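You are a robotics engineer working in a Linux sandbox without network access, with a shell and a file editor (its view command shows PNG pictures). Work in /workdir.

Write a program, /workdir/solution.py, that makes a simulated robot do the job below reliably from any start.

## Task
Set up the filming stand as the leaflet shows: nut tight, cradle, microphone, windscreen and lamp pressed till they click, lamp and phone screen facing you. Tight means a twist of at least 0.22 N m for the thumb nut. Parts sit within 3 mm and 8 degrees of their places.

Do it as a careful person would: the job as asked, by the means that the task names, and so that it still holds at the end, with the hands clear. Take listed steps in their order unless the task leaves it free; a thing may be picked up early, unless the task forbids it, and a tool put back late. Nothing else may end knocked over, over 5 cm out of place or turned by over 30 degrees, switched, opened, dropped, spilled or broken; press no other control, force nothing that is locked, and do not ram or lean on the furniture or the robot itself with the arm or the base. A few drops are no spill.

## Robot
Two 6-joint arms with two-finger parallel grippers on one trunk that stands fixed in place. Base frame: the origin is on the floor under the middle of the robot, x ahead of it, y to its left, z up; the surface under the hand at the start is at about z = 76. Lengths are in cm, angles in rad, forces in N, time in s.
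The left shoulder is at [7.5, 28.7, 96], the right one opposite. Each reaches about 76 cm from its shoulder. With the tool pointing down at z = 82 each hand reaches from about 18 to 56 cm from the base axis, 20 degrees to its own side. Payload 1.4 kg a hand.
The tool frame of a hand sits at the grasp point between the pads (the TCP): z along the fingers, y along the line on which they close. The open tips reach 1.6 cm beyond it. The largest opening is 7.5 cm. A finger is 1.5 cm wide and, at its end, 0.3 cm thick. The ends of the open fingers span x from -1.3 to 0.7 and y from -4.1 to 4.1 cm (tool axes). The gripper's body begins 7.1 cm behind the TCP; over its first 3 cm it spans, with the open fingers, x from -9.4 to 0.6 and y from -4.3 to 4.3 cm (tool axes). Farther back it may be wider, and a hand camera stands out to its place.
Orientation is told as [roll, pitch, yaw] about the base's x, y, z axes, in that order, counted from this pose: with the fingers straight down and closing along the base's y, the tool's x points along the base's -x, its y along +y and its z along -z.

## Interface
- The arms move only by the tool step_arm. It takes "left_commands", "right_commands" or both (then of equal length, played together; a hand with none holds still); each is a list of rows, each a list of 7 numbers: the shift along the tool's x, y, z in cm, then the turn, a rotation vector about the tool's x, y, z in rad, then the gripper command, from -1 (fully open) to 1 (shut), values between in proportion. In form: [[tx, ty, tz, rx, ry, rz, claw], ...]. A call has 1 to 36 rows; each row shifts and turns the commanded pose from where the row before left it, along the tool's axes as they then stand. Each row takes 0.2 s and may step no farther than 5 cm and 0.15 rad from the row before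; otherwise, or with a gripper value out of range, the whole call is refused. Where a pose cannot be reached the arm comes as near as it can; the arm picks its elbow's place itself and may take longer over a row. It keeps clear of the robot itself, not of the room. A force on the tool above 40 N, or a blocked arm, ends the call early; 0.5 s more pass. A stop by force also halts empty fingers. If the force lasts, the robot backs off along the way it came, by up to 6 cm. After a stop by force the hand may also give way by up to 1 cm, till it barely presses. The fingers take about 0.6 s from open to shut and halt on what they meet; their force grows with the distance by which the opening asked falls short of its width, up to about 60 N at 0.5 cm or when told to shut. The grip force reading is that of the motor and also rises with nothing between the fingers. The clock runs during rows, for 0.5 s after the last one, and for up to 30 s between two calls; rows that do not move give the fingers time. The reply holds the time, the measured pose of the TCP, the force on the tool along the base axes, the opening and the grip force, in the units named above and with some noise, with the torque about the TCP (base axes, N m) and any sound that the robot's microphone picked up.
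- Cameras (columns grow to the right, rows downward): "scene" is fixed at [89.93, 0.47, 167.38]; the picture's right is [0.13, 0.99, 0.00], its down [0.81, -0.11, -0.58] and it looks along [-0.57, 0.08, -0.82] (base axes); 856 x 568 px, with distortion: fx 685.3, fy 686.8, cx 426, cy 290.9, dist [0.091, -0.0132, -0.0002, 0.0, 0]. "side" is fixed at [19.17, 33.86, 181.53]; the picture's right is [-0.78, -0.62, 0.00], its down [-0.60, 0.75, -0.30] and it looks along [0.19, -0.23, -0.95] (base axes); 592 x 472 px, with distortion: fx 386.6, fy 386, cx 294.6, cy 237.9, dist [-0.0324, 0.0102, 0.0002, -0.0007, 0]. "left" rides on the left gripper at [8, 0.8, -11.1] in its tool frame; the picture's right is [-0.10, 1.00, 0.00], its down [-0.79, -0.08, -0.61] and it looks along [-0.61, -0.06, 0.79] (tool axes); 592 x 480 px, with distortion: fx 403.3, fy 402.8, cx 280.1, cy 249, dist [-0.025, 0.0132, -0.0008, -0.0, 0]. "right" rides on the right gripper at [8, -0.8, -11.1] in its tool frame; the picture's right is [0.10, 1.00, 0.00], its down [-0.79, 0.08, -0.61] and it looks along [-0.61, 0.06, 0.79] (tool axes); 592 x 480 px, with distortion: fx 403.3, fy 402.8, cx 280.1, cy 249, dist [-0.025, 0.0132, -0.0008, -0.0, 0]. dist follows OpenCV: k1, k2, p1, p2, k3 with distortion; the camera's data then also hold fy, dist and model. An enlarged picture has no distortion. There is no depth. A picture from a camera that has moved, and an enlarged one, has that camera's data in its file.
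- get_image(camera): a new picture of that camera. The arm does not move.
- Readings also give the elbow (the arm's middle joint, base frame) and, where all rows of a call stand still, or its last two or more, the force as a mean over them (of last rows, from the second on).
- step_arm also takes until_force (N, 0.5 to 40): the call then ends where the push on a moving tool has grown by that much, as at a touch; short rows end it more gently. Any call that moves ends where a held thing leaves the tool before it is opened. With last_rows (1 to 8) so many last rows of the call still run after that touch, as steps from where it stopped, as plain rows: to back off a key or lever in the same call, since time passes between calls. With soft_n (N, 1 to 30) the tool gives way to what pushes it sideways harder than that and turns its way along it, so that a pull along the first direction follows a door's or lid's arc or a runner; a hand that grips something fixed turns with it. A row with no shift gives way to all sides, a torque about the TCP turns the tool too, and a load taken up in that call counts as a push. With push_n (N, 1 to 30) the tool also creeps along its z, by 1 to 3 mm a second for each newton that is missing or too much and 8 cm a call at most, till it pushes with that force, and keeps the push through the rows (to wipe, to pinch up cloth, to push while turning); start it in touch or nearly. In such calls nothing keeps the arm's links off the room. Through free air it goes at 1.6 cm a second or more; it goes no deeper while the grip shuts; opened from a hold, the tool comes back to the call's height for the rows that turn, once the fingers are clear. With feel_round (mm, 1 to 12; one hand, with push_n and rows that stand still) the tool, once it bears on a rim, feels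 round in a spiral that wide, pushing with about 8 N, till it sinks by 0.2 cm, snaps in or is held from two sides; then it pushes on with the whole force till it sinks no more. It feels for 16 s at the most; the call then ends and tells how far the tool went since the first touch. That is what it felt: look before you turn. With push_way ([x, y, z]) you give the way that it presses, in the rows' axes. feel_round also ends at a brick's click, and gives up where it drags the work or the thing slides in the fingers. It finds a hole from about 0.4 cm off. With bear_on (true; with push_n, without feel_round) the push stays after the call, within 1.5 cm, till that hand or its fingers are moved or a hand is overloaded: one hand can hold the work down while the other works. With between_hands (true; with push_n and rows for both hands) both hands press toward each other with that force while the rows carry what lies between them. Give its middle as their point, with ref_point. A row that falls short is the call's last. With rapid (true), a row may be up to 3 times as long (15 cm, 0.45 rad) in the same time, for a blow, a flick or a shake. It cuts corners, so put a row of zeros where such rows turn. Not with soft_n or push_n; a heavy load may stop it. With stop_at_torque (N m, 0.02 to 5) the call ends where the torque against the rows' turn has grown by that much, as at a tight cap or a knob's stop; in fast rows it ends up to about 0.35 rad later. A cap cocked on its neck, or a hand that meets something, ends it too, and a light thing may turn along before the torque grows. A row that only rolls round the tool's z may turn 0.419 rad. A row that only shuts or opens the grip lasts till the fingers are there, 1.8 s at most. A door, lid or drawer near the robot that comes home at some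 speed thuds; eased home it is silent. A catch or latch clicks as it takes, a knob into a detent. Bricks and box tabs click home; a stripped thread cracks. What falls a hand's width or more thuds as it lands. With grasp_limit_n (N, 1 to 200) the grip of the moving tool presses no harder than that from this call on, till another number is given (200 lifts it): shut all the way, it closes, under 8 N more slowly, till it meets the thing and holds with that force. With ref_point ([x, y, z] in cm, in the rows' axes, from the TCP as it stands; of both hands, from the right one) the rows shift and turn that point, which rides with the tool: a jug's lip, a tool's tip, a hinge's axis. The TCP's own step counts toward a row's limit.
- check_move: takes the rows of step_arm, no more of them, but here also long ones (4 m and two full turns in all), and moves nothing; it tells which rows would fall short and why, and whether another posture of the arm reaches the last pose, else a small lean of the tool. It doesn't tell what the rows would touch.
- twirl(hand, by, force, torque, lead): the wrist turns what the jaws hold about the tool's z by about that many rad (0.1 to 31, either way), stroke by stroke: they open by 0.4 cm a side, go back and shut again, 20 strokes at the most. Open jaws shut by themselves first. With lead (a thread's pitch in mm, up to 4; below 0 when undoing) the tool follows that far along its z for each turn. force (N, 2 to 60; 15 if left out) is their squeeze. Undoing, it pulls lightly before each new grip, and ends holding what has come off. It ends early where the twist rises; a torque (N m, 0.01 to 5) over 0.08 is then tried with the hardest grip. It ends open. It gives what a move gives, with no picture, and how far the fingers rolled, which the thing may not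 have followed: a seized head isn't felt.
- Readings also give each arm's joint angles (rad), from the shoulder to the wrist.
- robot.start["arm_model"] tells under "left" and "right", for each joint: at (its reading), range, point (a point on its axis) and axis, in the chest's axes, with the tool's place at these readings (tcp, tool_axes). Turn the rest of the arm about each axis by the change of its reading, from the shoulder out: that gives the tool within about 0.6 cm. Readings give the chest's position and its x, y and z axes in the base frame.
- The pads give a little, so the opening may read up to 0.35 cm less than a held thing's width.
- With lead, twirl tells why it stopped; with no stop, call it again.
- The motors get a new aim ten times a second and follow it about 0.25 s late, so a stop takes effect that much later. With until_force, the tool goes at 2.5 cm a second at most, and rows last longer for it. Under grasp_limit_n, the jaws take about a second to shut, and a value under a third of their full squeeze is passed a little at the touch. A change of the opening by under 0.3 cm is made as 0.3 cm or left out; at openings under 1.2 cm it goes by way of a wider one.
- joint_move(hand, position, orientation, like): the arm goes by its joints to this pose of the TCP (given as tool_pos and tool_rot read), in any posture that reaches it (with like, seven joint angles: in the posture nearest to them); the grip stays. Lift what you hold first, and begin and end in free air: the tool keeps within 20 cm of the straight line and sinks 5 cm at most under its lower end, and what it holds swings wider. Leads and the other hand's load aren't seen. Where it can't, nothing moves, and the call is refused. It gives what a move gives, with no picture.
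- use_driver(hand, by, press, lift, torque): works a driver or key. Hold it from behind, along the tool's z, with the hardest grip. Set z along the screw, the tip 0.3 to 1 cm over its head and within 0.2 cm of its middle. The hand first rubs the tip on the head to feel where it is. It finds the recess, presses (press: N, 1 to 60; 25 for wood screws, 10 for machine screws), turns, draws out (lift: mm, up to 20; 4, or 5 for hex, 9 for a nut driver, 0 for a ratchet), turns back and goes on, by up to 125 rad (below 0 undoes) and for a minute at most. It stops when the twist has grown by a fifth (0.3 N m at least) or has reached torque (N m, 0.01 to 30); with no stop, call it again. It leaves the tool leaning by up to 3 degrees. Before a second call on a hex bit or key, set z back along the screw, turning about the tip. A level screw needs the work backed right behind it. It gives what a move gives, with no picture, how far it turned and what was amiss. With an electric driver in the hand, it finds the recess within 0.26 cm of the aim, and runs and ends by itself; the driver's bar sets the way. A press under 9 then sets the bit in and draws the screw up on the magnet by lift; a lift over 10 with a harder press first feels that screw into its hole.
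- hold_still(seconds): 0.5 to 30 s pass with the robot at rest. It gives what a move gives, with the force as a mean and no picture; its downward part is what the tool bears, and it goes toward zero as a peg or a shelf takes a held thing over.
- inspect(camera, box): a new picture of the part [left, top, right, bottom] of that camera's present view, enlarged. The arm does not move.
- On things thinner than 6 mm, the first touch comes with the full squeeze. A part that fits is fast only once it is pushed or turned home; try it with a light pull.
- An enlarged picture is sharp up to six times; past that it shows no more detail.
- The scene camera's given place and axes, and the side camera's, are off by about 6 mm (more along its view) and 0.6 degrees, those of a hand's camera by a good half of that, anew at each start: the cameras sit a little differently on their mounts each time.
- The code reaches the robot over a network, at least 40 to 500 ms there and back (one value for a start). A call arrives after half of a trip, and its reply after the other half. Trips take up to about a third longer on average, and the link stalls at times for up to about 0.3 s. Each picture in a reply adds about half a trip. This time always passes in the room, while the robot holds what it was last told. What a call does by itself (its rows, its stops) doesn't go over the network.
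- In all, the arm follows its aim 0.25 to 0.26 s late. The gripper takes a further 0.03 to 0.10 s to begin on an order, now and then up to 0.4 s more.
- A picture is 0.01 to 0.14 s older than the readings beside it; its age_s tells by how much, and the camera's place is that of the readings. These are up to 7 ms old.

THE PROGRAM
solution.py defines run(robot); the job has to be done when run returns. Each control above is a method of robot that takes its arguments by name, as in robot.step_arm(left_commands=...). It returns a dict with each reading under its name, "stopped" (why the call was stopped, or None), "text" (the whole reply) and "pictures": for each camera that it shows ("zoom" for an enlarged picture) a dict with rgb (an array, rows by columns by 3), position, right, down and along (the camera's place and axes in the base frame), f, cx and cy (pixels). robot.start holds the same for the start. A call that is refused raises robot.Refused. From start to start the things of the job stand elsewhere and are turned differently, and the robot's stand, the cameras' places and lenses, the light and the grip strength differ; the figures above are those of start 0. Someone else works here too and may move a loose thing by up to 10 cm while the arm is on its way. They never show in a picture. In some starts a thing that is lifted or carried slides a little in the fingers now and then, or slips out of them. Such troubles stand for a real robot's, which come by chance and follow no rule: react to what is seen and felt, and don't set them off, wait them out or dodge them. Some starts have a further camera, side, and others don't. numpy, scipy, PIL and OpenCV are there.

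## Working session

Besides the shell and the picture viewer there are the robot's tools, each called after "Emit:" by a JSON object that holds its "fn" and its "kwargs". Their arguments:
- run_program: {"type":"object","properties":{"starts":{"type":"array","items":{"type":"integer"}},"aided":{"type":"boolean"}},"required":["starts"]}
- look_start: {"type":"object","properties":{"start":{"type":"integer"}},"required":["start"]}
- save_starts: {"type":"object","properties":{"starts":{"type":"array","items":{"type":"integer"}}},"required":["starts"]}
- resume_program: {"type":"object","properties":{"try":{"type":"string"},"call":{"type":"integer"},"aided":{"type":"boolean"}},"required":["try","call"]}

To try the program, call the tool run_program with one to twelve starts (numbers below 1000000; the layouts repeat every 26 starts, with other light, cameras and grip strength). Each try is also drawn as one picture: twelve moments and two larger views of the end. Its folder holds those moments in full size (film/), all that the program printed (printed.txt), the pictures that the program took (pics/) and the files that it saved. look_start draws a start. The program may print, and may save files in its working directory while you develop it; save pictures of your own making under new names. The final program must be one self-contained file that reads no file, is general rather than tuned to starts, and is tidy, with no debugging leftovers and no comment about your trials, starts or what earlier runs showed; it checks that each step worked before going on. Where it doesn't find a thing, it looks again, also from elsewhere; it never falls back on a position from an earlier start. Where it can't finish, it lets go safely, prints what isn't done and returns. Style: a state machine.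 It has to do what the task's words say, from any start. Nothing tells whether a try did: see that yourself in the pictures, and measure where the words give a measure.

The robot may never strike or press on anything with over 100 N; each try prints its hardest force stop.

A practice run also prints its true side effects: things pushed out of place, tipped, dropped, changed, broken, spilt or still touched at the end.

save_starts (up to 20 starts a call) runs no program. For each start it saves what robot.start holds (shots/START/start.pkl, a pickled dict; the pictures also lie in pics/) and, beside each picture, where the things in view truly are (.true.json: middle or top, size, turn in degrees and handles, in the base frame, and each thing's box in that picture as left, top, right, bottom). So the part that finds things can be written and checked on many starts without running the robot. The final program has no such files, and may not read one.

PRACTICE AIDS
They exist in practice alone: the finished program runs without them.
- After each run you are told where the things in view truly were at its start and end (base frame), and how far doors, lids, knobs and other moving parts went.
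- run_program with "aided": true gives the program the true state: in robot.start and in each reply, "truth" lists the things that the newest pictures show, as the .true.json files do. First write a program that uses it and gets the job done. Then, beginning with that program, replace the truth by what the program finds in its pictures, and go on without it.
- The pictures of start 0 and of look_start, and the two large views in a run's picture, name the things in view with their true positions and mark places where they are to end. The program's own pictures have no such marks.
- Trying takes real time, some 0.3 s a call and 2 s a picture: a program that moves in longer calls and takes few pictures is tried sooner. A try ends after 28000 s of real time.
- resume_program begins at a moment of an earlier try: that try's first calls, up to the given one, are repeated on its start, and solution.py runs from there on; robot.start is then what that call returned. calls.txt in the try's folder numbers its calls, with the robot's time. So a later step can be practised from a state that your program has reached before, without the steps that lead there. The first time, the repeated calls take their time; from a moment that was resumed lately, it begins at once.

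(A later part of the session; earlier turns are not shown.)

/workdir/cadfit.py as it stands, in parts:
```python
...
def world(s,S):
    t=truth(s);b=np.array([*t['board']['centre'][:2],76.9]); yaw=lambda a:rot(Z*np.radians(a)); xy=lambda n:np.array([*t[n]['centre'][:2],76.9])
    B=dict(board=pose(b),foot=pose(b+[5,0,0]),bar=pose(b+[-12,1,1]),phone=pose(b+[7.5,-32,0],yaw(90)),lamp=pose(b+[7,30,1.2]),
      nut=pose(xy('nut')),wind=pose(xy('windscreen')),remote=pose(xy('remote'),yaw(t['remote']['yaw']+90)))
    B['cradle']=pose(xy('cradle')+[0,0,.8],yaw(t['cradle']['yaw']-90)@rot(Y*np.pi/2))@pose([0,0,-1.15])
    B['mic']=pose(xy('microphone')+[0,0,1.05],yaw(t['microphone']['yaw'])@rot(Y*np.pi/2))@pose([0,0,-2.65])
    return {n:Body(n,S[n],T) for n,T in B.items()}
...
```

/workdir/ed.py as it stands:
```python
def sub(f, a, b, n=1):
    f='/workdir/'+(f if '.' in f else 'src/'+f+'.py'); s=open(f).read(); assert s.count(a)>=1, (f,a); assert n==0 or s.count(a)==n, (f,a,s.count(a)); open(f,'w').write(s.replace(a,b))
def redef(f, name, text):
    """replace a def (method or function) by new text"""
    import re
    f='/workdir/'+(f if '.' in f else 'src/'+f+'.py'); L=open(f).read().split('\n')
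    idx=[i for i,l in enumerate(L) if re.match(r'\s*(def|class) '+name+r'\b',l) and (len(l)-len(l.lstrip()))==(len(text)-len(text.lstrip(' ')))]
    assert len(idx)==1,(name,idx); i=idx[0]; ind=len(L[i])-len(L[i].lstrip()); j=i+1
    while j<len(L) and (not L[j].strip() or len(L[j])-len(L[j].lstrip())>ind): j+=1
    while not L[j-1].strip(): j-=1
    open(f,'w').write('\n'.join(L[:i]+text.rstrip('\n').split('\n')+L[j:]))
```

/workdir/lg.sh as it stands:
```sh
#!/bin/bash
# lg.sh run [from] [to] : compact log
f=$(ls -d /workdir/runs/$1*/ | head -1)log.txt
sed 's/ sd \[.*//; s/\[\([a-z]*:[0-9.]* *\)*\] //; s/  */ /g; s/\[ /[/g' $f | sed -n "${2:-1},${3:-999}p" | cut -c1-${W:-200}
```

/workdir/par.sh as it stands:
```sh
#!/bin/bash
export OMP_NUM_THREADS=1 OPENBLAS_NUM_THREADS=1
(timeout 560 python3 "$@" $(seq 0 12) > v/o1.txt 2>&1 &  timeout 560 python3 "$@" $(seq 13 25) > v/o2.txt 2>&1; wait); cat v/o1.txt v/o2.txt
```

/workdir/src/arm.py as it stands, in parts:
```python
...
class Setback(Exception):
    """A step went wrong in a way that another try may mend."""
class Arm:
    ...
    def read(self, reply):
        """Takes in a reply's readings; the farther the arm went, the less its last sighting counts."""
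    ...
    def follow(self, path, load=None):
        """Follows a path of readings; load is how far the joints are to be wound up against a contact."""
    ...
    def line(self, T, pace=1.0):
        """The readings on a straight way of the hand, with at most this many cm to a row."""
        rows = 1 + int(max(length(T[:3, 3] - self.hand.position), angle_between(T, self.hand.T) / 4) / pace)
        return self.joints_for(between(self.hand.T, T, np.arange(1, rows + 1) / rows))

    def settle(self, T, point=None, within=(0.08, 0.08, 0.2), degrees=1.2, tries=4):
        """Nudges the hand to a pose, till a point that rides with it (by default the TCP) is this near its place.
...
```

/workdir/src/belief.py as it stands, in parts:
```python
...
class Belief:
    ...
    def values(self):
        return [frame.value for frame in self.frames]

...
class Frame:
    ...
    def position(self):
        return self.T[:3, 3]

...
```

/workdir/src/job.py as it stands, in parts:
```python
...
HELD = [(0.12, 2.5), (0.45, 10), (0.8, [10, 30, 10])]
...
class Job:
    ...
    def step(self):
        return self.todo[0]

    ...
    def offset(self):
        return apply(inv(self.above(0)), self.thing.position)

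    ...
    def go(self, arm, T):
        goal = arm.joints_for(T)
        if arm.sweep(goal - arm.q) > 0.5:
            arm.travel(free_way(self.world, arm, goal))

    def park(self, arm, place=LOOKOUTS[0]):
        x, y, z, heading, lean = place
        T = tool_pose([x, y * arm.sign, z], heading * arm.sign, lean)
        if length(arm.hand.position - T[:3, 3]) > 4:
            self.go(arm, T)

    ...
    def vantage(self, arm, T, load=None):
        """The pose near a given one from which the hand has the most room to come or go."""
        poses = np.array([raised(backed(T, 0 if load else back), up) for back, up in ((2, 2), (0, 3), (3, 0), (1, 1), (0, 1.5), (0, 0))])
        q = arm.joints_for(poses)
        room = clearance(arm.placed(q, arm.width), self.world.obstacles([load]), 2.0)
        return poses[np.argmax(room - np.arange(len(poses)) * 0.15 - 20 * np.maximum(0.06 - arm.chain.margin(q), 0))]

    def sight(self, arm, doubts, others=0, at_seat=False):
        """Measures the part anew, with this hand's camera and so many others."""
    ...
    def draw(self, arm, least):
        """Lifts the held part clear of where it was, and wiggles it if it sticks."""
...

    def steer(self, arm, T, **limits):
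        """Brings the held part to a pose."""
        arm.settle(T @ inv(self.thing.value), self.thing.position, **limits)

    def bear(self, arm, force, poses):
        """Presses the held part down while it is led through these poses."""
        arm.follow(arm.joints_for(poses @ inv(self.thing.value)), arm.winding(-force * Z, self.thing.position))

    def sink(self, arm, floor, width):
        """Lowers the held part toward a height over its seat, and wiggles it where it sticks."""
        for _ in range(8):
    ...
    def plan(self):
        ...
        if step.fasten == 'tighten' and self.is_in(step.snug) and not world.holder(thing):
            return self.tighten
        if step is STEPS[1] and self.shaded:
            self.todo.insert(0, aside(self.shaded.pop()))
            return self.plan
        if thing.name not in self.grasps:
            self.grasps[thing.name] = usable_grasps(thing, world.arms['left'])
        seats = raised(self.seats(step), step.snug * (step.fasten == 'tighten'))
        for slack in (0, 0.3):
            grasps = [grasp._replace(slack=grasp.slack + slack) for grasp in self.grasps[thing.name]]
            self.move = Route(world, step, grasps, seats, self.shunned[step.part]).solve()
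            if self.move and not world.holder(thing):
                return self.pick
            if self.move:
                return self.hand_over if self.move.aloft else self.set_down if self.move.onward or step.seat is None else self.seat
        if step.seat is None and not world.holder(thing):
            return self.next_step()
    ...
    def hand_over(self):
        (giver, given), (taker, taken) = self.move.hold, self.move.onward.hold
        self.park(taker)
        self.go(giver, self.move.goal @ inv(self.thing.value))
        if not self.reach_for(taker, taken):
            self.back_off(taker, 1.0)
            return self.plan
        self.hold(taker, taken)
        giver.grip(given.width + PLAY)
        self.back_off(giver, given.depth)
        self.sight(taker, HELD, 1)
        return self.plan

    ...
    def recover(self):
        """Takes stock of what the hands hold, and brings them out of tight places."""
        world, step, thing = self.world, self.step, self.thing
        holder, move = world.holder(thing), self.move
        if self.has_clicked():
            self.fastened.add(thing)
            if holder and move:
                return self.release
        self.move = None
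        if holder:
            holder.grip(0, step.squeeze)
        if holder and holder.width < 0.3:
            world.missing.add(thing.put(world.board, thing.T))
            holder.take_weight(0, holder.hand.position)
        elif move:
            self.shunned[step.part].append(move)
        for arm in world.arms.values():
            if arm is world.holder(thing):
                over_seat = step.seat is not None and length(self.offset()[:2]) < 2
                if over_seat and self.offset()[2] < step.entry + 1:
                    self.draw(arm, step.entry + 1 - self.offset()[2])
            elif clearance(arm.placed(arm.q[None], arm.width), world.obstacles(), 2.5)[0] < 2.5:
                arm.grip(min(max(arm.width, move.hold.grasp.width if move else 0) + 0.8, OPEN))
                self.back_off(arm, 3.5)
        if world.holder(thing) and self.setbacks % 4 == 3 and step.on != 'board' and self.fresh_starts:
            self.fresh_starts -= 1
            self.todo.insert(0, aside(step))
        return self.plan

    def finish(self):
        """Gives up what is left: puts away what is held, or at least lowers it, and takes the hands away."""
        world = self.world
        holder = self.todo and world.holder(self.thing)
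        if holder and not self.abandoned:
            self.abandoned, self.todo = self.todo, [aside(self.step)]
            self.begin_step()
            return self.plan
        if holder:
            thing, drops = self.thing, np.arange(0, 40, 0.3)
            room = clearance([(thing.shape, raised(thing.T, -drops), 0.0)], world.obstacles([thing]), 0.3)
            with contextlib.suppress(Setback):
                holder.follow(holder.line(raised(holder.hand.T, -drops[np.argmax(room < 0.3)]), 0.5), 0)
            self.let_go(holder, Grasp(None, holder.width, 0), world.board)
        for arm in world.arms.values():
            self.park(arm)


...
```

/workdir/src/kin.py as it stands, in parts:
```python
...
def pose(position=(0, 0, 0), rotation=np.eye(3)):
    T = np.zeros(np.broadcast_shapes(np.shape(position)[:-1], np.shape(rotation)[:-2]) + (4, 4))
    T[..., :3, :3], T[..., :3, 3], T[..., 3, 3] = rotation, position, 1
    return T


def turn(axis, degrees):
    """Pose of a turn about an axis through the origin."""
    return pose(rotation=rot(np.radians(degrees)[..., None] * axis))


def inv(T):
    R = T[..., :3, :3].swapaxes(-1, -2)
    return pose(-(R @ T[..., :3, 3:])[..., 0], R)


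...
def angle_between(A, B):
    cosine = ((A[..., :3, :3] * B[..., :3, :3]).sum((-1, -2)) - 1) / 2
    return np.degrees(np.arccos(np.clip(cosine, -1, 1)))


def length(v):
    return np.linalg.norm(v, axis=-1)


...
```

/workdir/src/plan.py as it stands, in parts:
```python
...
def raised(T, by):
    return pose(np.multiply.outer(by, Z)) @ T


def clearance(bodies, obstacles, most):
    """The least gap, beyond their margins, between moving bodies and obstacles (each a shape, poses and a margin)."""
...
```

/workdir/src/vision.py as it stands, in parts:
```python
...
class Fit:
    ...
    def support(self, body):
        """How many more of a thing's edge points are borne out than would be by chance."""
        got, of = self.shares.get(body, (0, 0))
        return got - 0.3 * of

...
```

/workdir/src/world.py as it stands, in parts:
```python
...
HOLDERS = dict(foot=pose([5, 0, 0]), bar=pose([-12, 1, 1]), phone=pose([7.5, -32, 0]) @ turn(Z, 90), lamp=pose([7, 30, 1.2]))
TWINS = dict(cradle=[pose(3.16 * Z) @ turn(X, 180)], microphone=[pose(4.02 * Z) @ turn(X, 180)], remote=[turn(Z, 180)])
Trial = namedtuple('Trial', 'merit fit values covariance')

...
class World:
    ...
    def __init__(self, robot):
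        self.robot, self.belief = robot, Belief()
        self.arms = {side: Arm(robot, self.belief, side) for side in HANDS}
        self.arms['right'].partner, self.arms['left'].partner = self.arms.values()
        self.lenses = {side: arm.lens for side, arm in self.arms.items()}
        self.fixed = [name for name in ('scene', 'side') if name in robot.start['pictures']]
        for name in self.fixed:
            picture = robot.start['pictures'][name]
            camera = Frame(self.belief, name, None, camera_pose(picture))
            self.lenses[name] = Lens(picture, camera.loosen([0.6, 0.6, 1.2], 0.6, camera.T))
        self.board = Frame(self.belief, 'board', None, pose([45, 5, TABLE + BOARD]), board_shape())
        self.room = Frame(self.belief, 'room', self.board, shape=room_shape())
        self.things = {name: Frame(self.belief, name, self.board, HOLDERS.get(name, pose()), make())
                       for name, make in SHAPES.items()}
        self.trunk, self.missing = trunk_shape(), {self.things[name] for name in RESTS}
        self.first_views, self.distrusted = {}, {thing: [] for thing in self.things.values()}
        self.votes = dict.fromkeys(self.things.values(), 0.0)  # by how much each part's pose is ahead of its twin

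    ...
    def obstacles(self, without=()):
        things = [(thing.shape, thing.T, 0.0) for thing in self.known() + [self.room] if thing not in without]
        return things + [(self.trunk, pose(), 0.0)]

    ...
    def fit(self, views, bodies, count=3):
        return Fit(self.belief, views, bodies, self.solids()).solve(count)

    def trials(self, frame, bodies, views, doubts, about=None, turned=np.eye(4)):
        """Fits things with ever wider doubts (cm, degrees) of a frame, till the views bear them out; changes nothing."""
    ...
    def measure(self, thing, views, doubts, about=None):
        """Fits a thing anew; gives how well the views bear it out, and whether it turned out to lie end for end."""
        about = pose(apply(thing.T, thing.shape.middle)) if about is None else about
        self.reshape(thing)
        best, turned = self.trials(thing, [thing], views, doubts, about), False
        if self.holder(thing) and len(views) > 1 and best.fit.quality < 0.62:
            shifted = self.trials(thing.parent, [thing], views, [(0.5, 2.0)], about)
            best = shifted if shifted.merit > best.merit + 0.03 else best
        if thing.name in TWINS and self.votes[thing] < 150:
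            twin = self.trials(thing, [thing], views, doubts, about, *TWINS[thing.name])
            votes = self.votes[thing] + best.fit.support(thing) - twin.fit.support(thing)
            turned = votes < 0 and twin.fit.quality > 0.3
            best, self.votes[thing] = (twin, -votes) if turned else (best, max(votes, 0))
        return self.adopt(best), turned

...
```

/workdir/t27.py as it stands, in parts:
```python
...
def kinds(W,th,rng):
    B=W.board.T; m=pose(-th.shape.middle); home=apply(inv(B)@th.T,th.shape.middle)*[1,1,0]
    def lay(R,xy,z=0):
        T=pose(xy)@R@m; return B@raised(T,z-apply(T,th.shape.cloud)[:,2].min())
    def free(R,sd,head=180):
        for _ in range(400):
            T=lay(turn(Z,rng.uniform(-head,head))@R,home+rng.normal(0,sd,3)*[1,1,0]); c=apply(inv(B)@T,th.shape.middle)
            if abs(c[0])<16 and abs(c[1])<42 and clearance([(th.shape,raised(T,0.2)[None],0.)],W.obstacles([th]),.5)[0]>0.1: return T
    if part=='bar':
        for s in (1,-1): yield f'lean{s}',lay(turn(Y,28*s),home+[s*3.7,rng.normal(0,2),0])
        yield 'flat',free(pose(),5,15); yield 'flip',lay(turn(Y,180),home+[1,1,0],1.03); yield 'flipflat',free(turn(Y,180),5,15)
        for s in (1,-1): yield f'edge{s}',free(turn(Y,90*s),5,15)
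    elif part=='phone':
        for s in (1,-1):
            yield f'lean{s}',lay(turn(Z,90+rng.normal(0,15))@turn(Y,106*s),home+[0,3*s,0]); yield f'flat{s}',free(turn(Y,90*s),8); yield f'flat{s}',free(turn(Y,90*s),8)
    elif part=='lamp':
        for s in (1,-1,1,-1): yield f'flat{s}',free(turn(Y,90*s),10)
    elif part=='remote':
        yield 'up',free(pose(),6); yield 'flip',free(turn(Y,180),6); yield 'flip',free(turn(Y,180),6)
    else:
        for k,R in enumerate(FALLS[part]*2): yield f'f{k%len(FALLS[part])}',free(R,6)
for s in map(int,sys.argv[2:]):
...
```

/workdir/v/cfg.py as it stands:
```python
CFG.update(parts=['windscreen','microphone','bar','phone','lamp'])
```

```bash
cd /workdir && n=$(grep -n " phone plan" runs/034_start18/log.txt | head -1 | cut -d: -f1); W=150 ./lg.sh 034_start18 $((n+14)) $((n+62))
```

```text
== 212 phone recover clock 405 real 619 cpu 100 mem 369
 213 grip right 0.0 40 -> 7.15 36.6
== 213 phone plan clock 406 real 621 cpu 100 mem 369
 route R7.2[-0.6 -0.1 7.7] [42.9 -32.6 90. ] h90 l31 > [43.1 -14. 91.9] h-0 l30 cost 3.8
 RECOVERED phone
 216 see phone 0.58 inhand toseat [6.5 4.4 49.3]mm [-0.8 -0.7 -0.6]
== 216 phone plan clock 413 real 639 cpu 103 mem 369
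 route R7.2[-0.4 -0. 7.8] [43.9 -13.4 96.9] h0 l32 > [43. -32.8 84.5] h93 l32 cost 4.8
== 216 phone seat clock 413 real 639 cpu 103 mem 369
 223 see phone 0.47 inhand [0.7 -0.4 -0.1]mm [-0.1 -0.6 0.9] toseat [-13.6 -9.5 60.5]mm [-1.1 1.9 1.8]
 226 settle False in 3 err [11.9 4.4 24.4] 3.5deg margin 0.30
 229 see phone 0.45 inhand [-13.7 2.4 -0.2]mm [0.9 10.1 -5.7] toseat [-6.4 -8.5 52.9]mm [-2.1 9. -6.3]
 231 settle False in 2 err [8.1 11.8 23.8] 3.7deg margin 0.05
 235 settle False in 3 err [8.5 15.5 20.7] 4.5deg margin 0.06
 238 see phone 0.52 inhand [-22. -0.6 -2.4]mm [0.8 16.3 6.4] toseat [-5.4 -9.3 47.9]mm [-1.5 12.6 4.7]
 240 settle False in 2 err [11.9 22.3 16.1] 8.8deg margin -0.01
 244 settle False in 3 err [10.5 22.6 15. ] 8.3deg margin -0.02
 247 see phone 0.37 inhand [-41.4 -0.2 -3.5]mm [-0.4 25. -1.4] toseat [-16.3 -7.9 34.6]mm [1.6 18.5 -6.6]
 >> 248 stopped in row 10 (right hand): the force on the tool passed its limit at 40 N (the readings are from after the stop); the commanded pose is n
 !! SETBACK stopped in row 10 (right hand): the force on the tool passed its limit at 40 N (the readings are from after the stop); the commanded pose 
== 250 phone recover clock 468 real 784 cpu 112 mem 369
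 251 grip right 0.0 40 -> 7.12 35.8
 254 push rows 20 F [1.7 -1.4 -2.7] M [0.02 -0.02 0.03] w 7.1 off [15.6 8.6 -9. ]
 256 push rows 20 F [3.6 -2.3 -2.9] M [0.01 -0.07 0.01] w 7.1 off [17.4 3.5 3.2]
 !! SETBACK it is stuck
== 258 phone recover clock 495 real 842 cpu 112 mem 369
 259 grip right 0.0 40 -> 7.1 34.6
 262 push rows 20 F [3.8 -2.2 -2. ] M [-0.03 -0.11 0.03] w 7.1 off [-2.8 -12.5 19.3]
 264 push rows 20 F [-1.6 1.3 -2.8] M [-0.01 -0.15 0.03] w 7.1 off [-1.1 -15.6 29. ]
 !! SETBACK it is stuck
== 266 phone recover clock 516 real 876 cpu 112 mem 369
 267 grip right 0.0 40 -> 7.1 35.2
== 267 phone plan clock 518 real 878 cpu 112 mem 369
 route R7.2[-0.4 -0. 9.4] [48.6 -33.3 89.1] h77 l72 > [36.8 2.7 107.7] h62 l58 ^ L0.8[-0. 1.6 2.6] [31.1 5.4 104.8] h-50 l64 > [37.7 0. 95.5] h-27 l74
== 267 phone hand_over clock 518 real 881 cpu 115 mem 369
 273 see phone 0.15 inhand [0. 0. 0.]mm [0. 0. 0.]
 277 see phone 0.13 inhand [0. -0. 0.1]mm [0. 0. -0.]
 !! SETBACK it does not show where it was
== 277 phone recover clock 538 real 923 cpu 119 mem 369
 278 grip right 0.0 40 -> 7.1 34.4
== 278 phone plan clock 544 real 928 cpu 119 mem 369
 route R7.2[-0.4 -0. 9.4] [37.7 2. 106.8] h57 l57 > [37.1 5.6 100.2] h69 l79 ^ L0.8[-0. 1.6 2.6] [31.2 9.2 99.5] h-40 l40 > [37.7 0. 95.5] h-27 l74 ^ 
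== 278 phone hand_over clock 544 real 930 cpu 121 mem 369
 284 see phone 0.14 inhand [-0. 0. 0.]mm [0. -0. -0.]
 287 see phone 0.17 inhand [0. 0. -0.]mm [0. -0. 0.]
 !! SETBACK it does not show where it was
== 287 phone recover clock 561 real 969 cpu 126 mem 369
 288 grip right 0.0 40 -> 7.1 34.5
== 288 phone plan clock 568 real 974 cpu 126 mem 369
```

```bash
cd /workdir && cat > v/e7.py <<'E'
exec(open('ed.py').read())
sub('world',"""        if thing.name in TWINS and self.votes[thing] < 150:
            twin = self.trials(thing, [thing], views, doubts, about, *TWINS[thing.name])
""","""            for swing in SWINGS if best.fit.quality < 0.45 else ():
                swung = self.trials(thing, [thing], views, doubts[-1:], about, inv(thing.value) @ swing @ thing.value)
                best = swung if swung.merit > max(best.merit + 0.15, 0.5) else best
        if thing.name in TWINS and self.votes[thing] < 150:
            twin = max((self.trials(thing, [thing], views, doubts, about, T) for T in TWINS[thing.name]), key=lambda t: t.fit.support(thing))
""")
sub('world',"""TWINS = dict(cradle=[pose(3.16 * Z) @ turn(X, 180)], microphone=[pose(4.02 * Z) @ turn(X, 180)], remote=[turn(Z, 180)])
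""","""TWINS = dict(cradle=[pose(3.16 * Z) @ turn(X, 180)], microphone=[pose(4.02 * Z) @ turn(X, 180)], remote=[turn(Z, 180)],
             bar=pose([0, -2, 0.5]) @ turn(np.eye(3), 180) @ pose([0, 2, -0.5]))  # turns after which a part looks much the same
SWINGS = [*turn(Y, [-35, 35, -70, 70]), *turn(X, [-25, 25])]  # how a part may have turned in the fingers
""")
sub('world',"dict.fromkeys(self.things.values(), 0.0)","dict.fromkeys(self.things.values(), math.inf)")
redef('job','carry','''    def draw_clear(self, arm):
        """Makes sure that the held part is free of all else."""
        thing, lifts = self.thing, np.arange(0, 8, 0.5)
        lift = lifts[np.argmax(clearance([(thing.shape, raised(thing.T, lifts), 0.0)], self.world.obstacles([thing]), 1.0) > 0.2)]
        if lift:
            self.draw(arm, lift + 1)

    def carry(self, arm, T):
        """Takes the held part to a pose, or to somewhat above it."""
        self.draw_clear(arm)
        self.park(arm.partner)
        self.go(arm, self.vantage(arm, T @ inv(self.thing.value), self.thing))
''')
redef('job','steer','''    def steer(self, arm, T, **limits):
        """Brings the held part to a pose nearby."""
        start = arm.hand.T
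        if length(T[:2, 3] - self.thing.position[:2]) > 4 or angle_between(T, self.thing.T) > 25:
            raise Setback('it has shifted in the fingers')
        arm.settle(T @ inv(self.thing.value), self.thing.position, **limits)
        if length(T[:3, 3] - self.thing.position) > 1.5:
            arm.follow(arm.line(start, 0.7), 0)
            raise Setback('something is in its way')
''')
sub('job',"        self.park(taker)\n","        self.draw_clear(giver)\n        self.park(taker)\n")
sub('job',"""                over_seat = step.seat is not None and length(self.offset()[:2]) < 2
                if over_seat and self.offset()[2] < step.entry + 1:
                    self.draw(arm, step.entry + 1 - self.offset()[2])
""","""                with contextlib.suppress(Setback):
                    self.sight(arm, HELD, 2)
""")
sub('job',"for slack in (0, 0.3):","for slack in (0, 0.3, 0.6):")
E
python3 v/e7.py; sed -i "s/enumerate(FALLS\[part\]\*2)/enumerate(FALLS[part]*(6\/\/len(FALLS[part])))/" t27.py; time ./par.sh t27.py microphone;  time ./par.sh t27.py cradle
```

```text
0 [42. 10.] f0:L f0:L f0:+L_L f0:L_R f0:L f0:L_R
4 [47. 10.] f0:L f0:L f0:L_L f0:L f0:L f0:L
5 [37. 15.] f0:L f0:L f0:L_L f0:L_L f0:L f0:L_R
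6 [42. -5.] f0:+L_L f0:L f0:L f0:L_L f0:L f0:L_R
8 [42. 15.] f0:L f0:FAIL[52, 41] f0:L_L f0:L_L f0:L f0:L
10 [52.  0.] f0:L f0:L_L f0:L f0:L f0:L f0:L
15 [47.  0.] f0:L_L f0:L_L f0:L_R f0:L_L f0:FAIL[55, 25] f0:L
18 [37.  0.] f0:L_L f0:L f0:L f0:L f0:L f0:L_L
19 [47. -5.] f0:FAIL[53, 18] f0:L f0:R f0:L_R f0:L f0:FAIL[55, 16]
20 [42.  0.] f0:++L_L f0:L f0:L_R f0:L f0:L f0:L_L
21 [52.  5.] f0:L_L f0:L_L f0:L f0:L_L f0:L_L f0:L_R
0 [42. 10.] f0:R_L f1:L^R f2:L^R f0:R_L f1:R^L f2:L_L
4 [47. 10.] f0:R_L f1:+R^L f2:FAIL[60, -17] f0:R_L f1:R^L f2:+R^L
5 [37. 15.] f0:R^L f1:FAIL[49, -8] f2:R^L f0:R^L f1:R^L f2:R^L
6 [42. -5.] f0:R_L f1:R^L_L f2:R f0:R_L f1:R^L_L f2:R^L
8 [42. 15.] f0:R_L f1:R^L f2:L f0:R_L f1:R^L f2:R
10 [52.  0.] f0:R_L f1:R^L f2:R_L f0:R_L f1:R^L_L f2:R_L
15 [47.  0.] f0:R_L f1:R^L f2:R f0:R_L f1:R^L f2:R
18 [37.  0.] f0:L^R f1:R^L f2:R^L f0:R^L f1:R^L f2:R^L
19 [47. -5.] f0:R_L^R f1:R^L^R f2:R f0:R_L^R f1:+R^L f2:R
20 [42.  0.] f0:R_L f1:R^L f2:R^L f0:R_L f1:R^L f2:R^L
21 [52.  5.] f0:R_L f1:+R^L_L f2:L_L f0:R_L f1:R^L f2:R_L
real	1m10.642s
user	2m11.728s
sys	0m0.383s

real	2m18.823s
user	4m26.931s
sys	0m0.648s
```

```bash
cd /workdir && ls && wc -l src/*.py && cat build.sh mk.sh par.sh
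```

```text
__pycache__
armdata.pkl
bench.py
build.sh
cad.json
cad0.py
cadfit.py
camfix.pkl
cases.txt
clicks.py
dev.py
ed.py
exp.py
finger.npy
lagfit.py
lags.py
lg.sh
mk.sh
mont.py
off.py
old
par.sh
pb.sh
pic.py
pics
refit.py
runs
shots
solution.py
src
src_bak5
src_bak6
src_bak7
src_bak8
src_bak9
start0
t1.py
t10.py
t11.py
t12.py
t13.py
t14.py
t15.py
t16.py
t17.py
t18.py
t19.py
t2.py
t20.py
t21.py
t22.py
t23.py
t24.py
t25.py
t26.py
t27.py
t3.py
t4.py
t5.py
t6.py
t7.py
t8.py
t9.py
tools.py
v
   187 src/arm.py
   108 src/belief.py
   110 src/grasp.py
    46 src/hand.py
    22 src/head.py
   514 src/job.py
   145 src/kin.py
    89 src/parts.py
   283 src/plan.py
   206 src/search.py
   162 src/shape.py
   263 src/vision.py
   187 src/world.py
  2322 total
#!/bin/bash
# build.sh [extra files] -> solution.py
cd /workdir; F=""; for f in head kin shape parts hand grasp belief vision arm world plan search job; do [ -f src/$f.py ] && F="$F src/$f.py"; done; cat $F "$@" > solution.py; python3 -m py_compile solution.py
#!/bin/bash
# mk.sh "python cfg statements" [extra files]
cd /workdir; echo "$1" > v/cfg.py; shift; ./build.sh dev.py v/cfg.py "$@"
#!/bin/bash
export OMP_NUM_THREADS=1 OPENBLAS_NUM_THREADS=1
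(timeout 560 python3 "$@" $(seq 0 12) > v/o1.txt 2>&1 &  timeout 560 python3 "$@" $(seq 13 25) > v/o2.txt 2>&1; wait); cat v/o1.txt v/o2.txt
```

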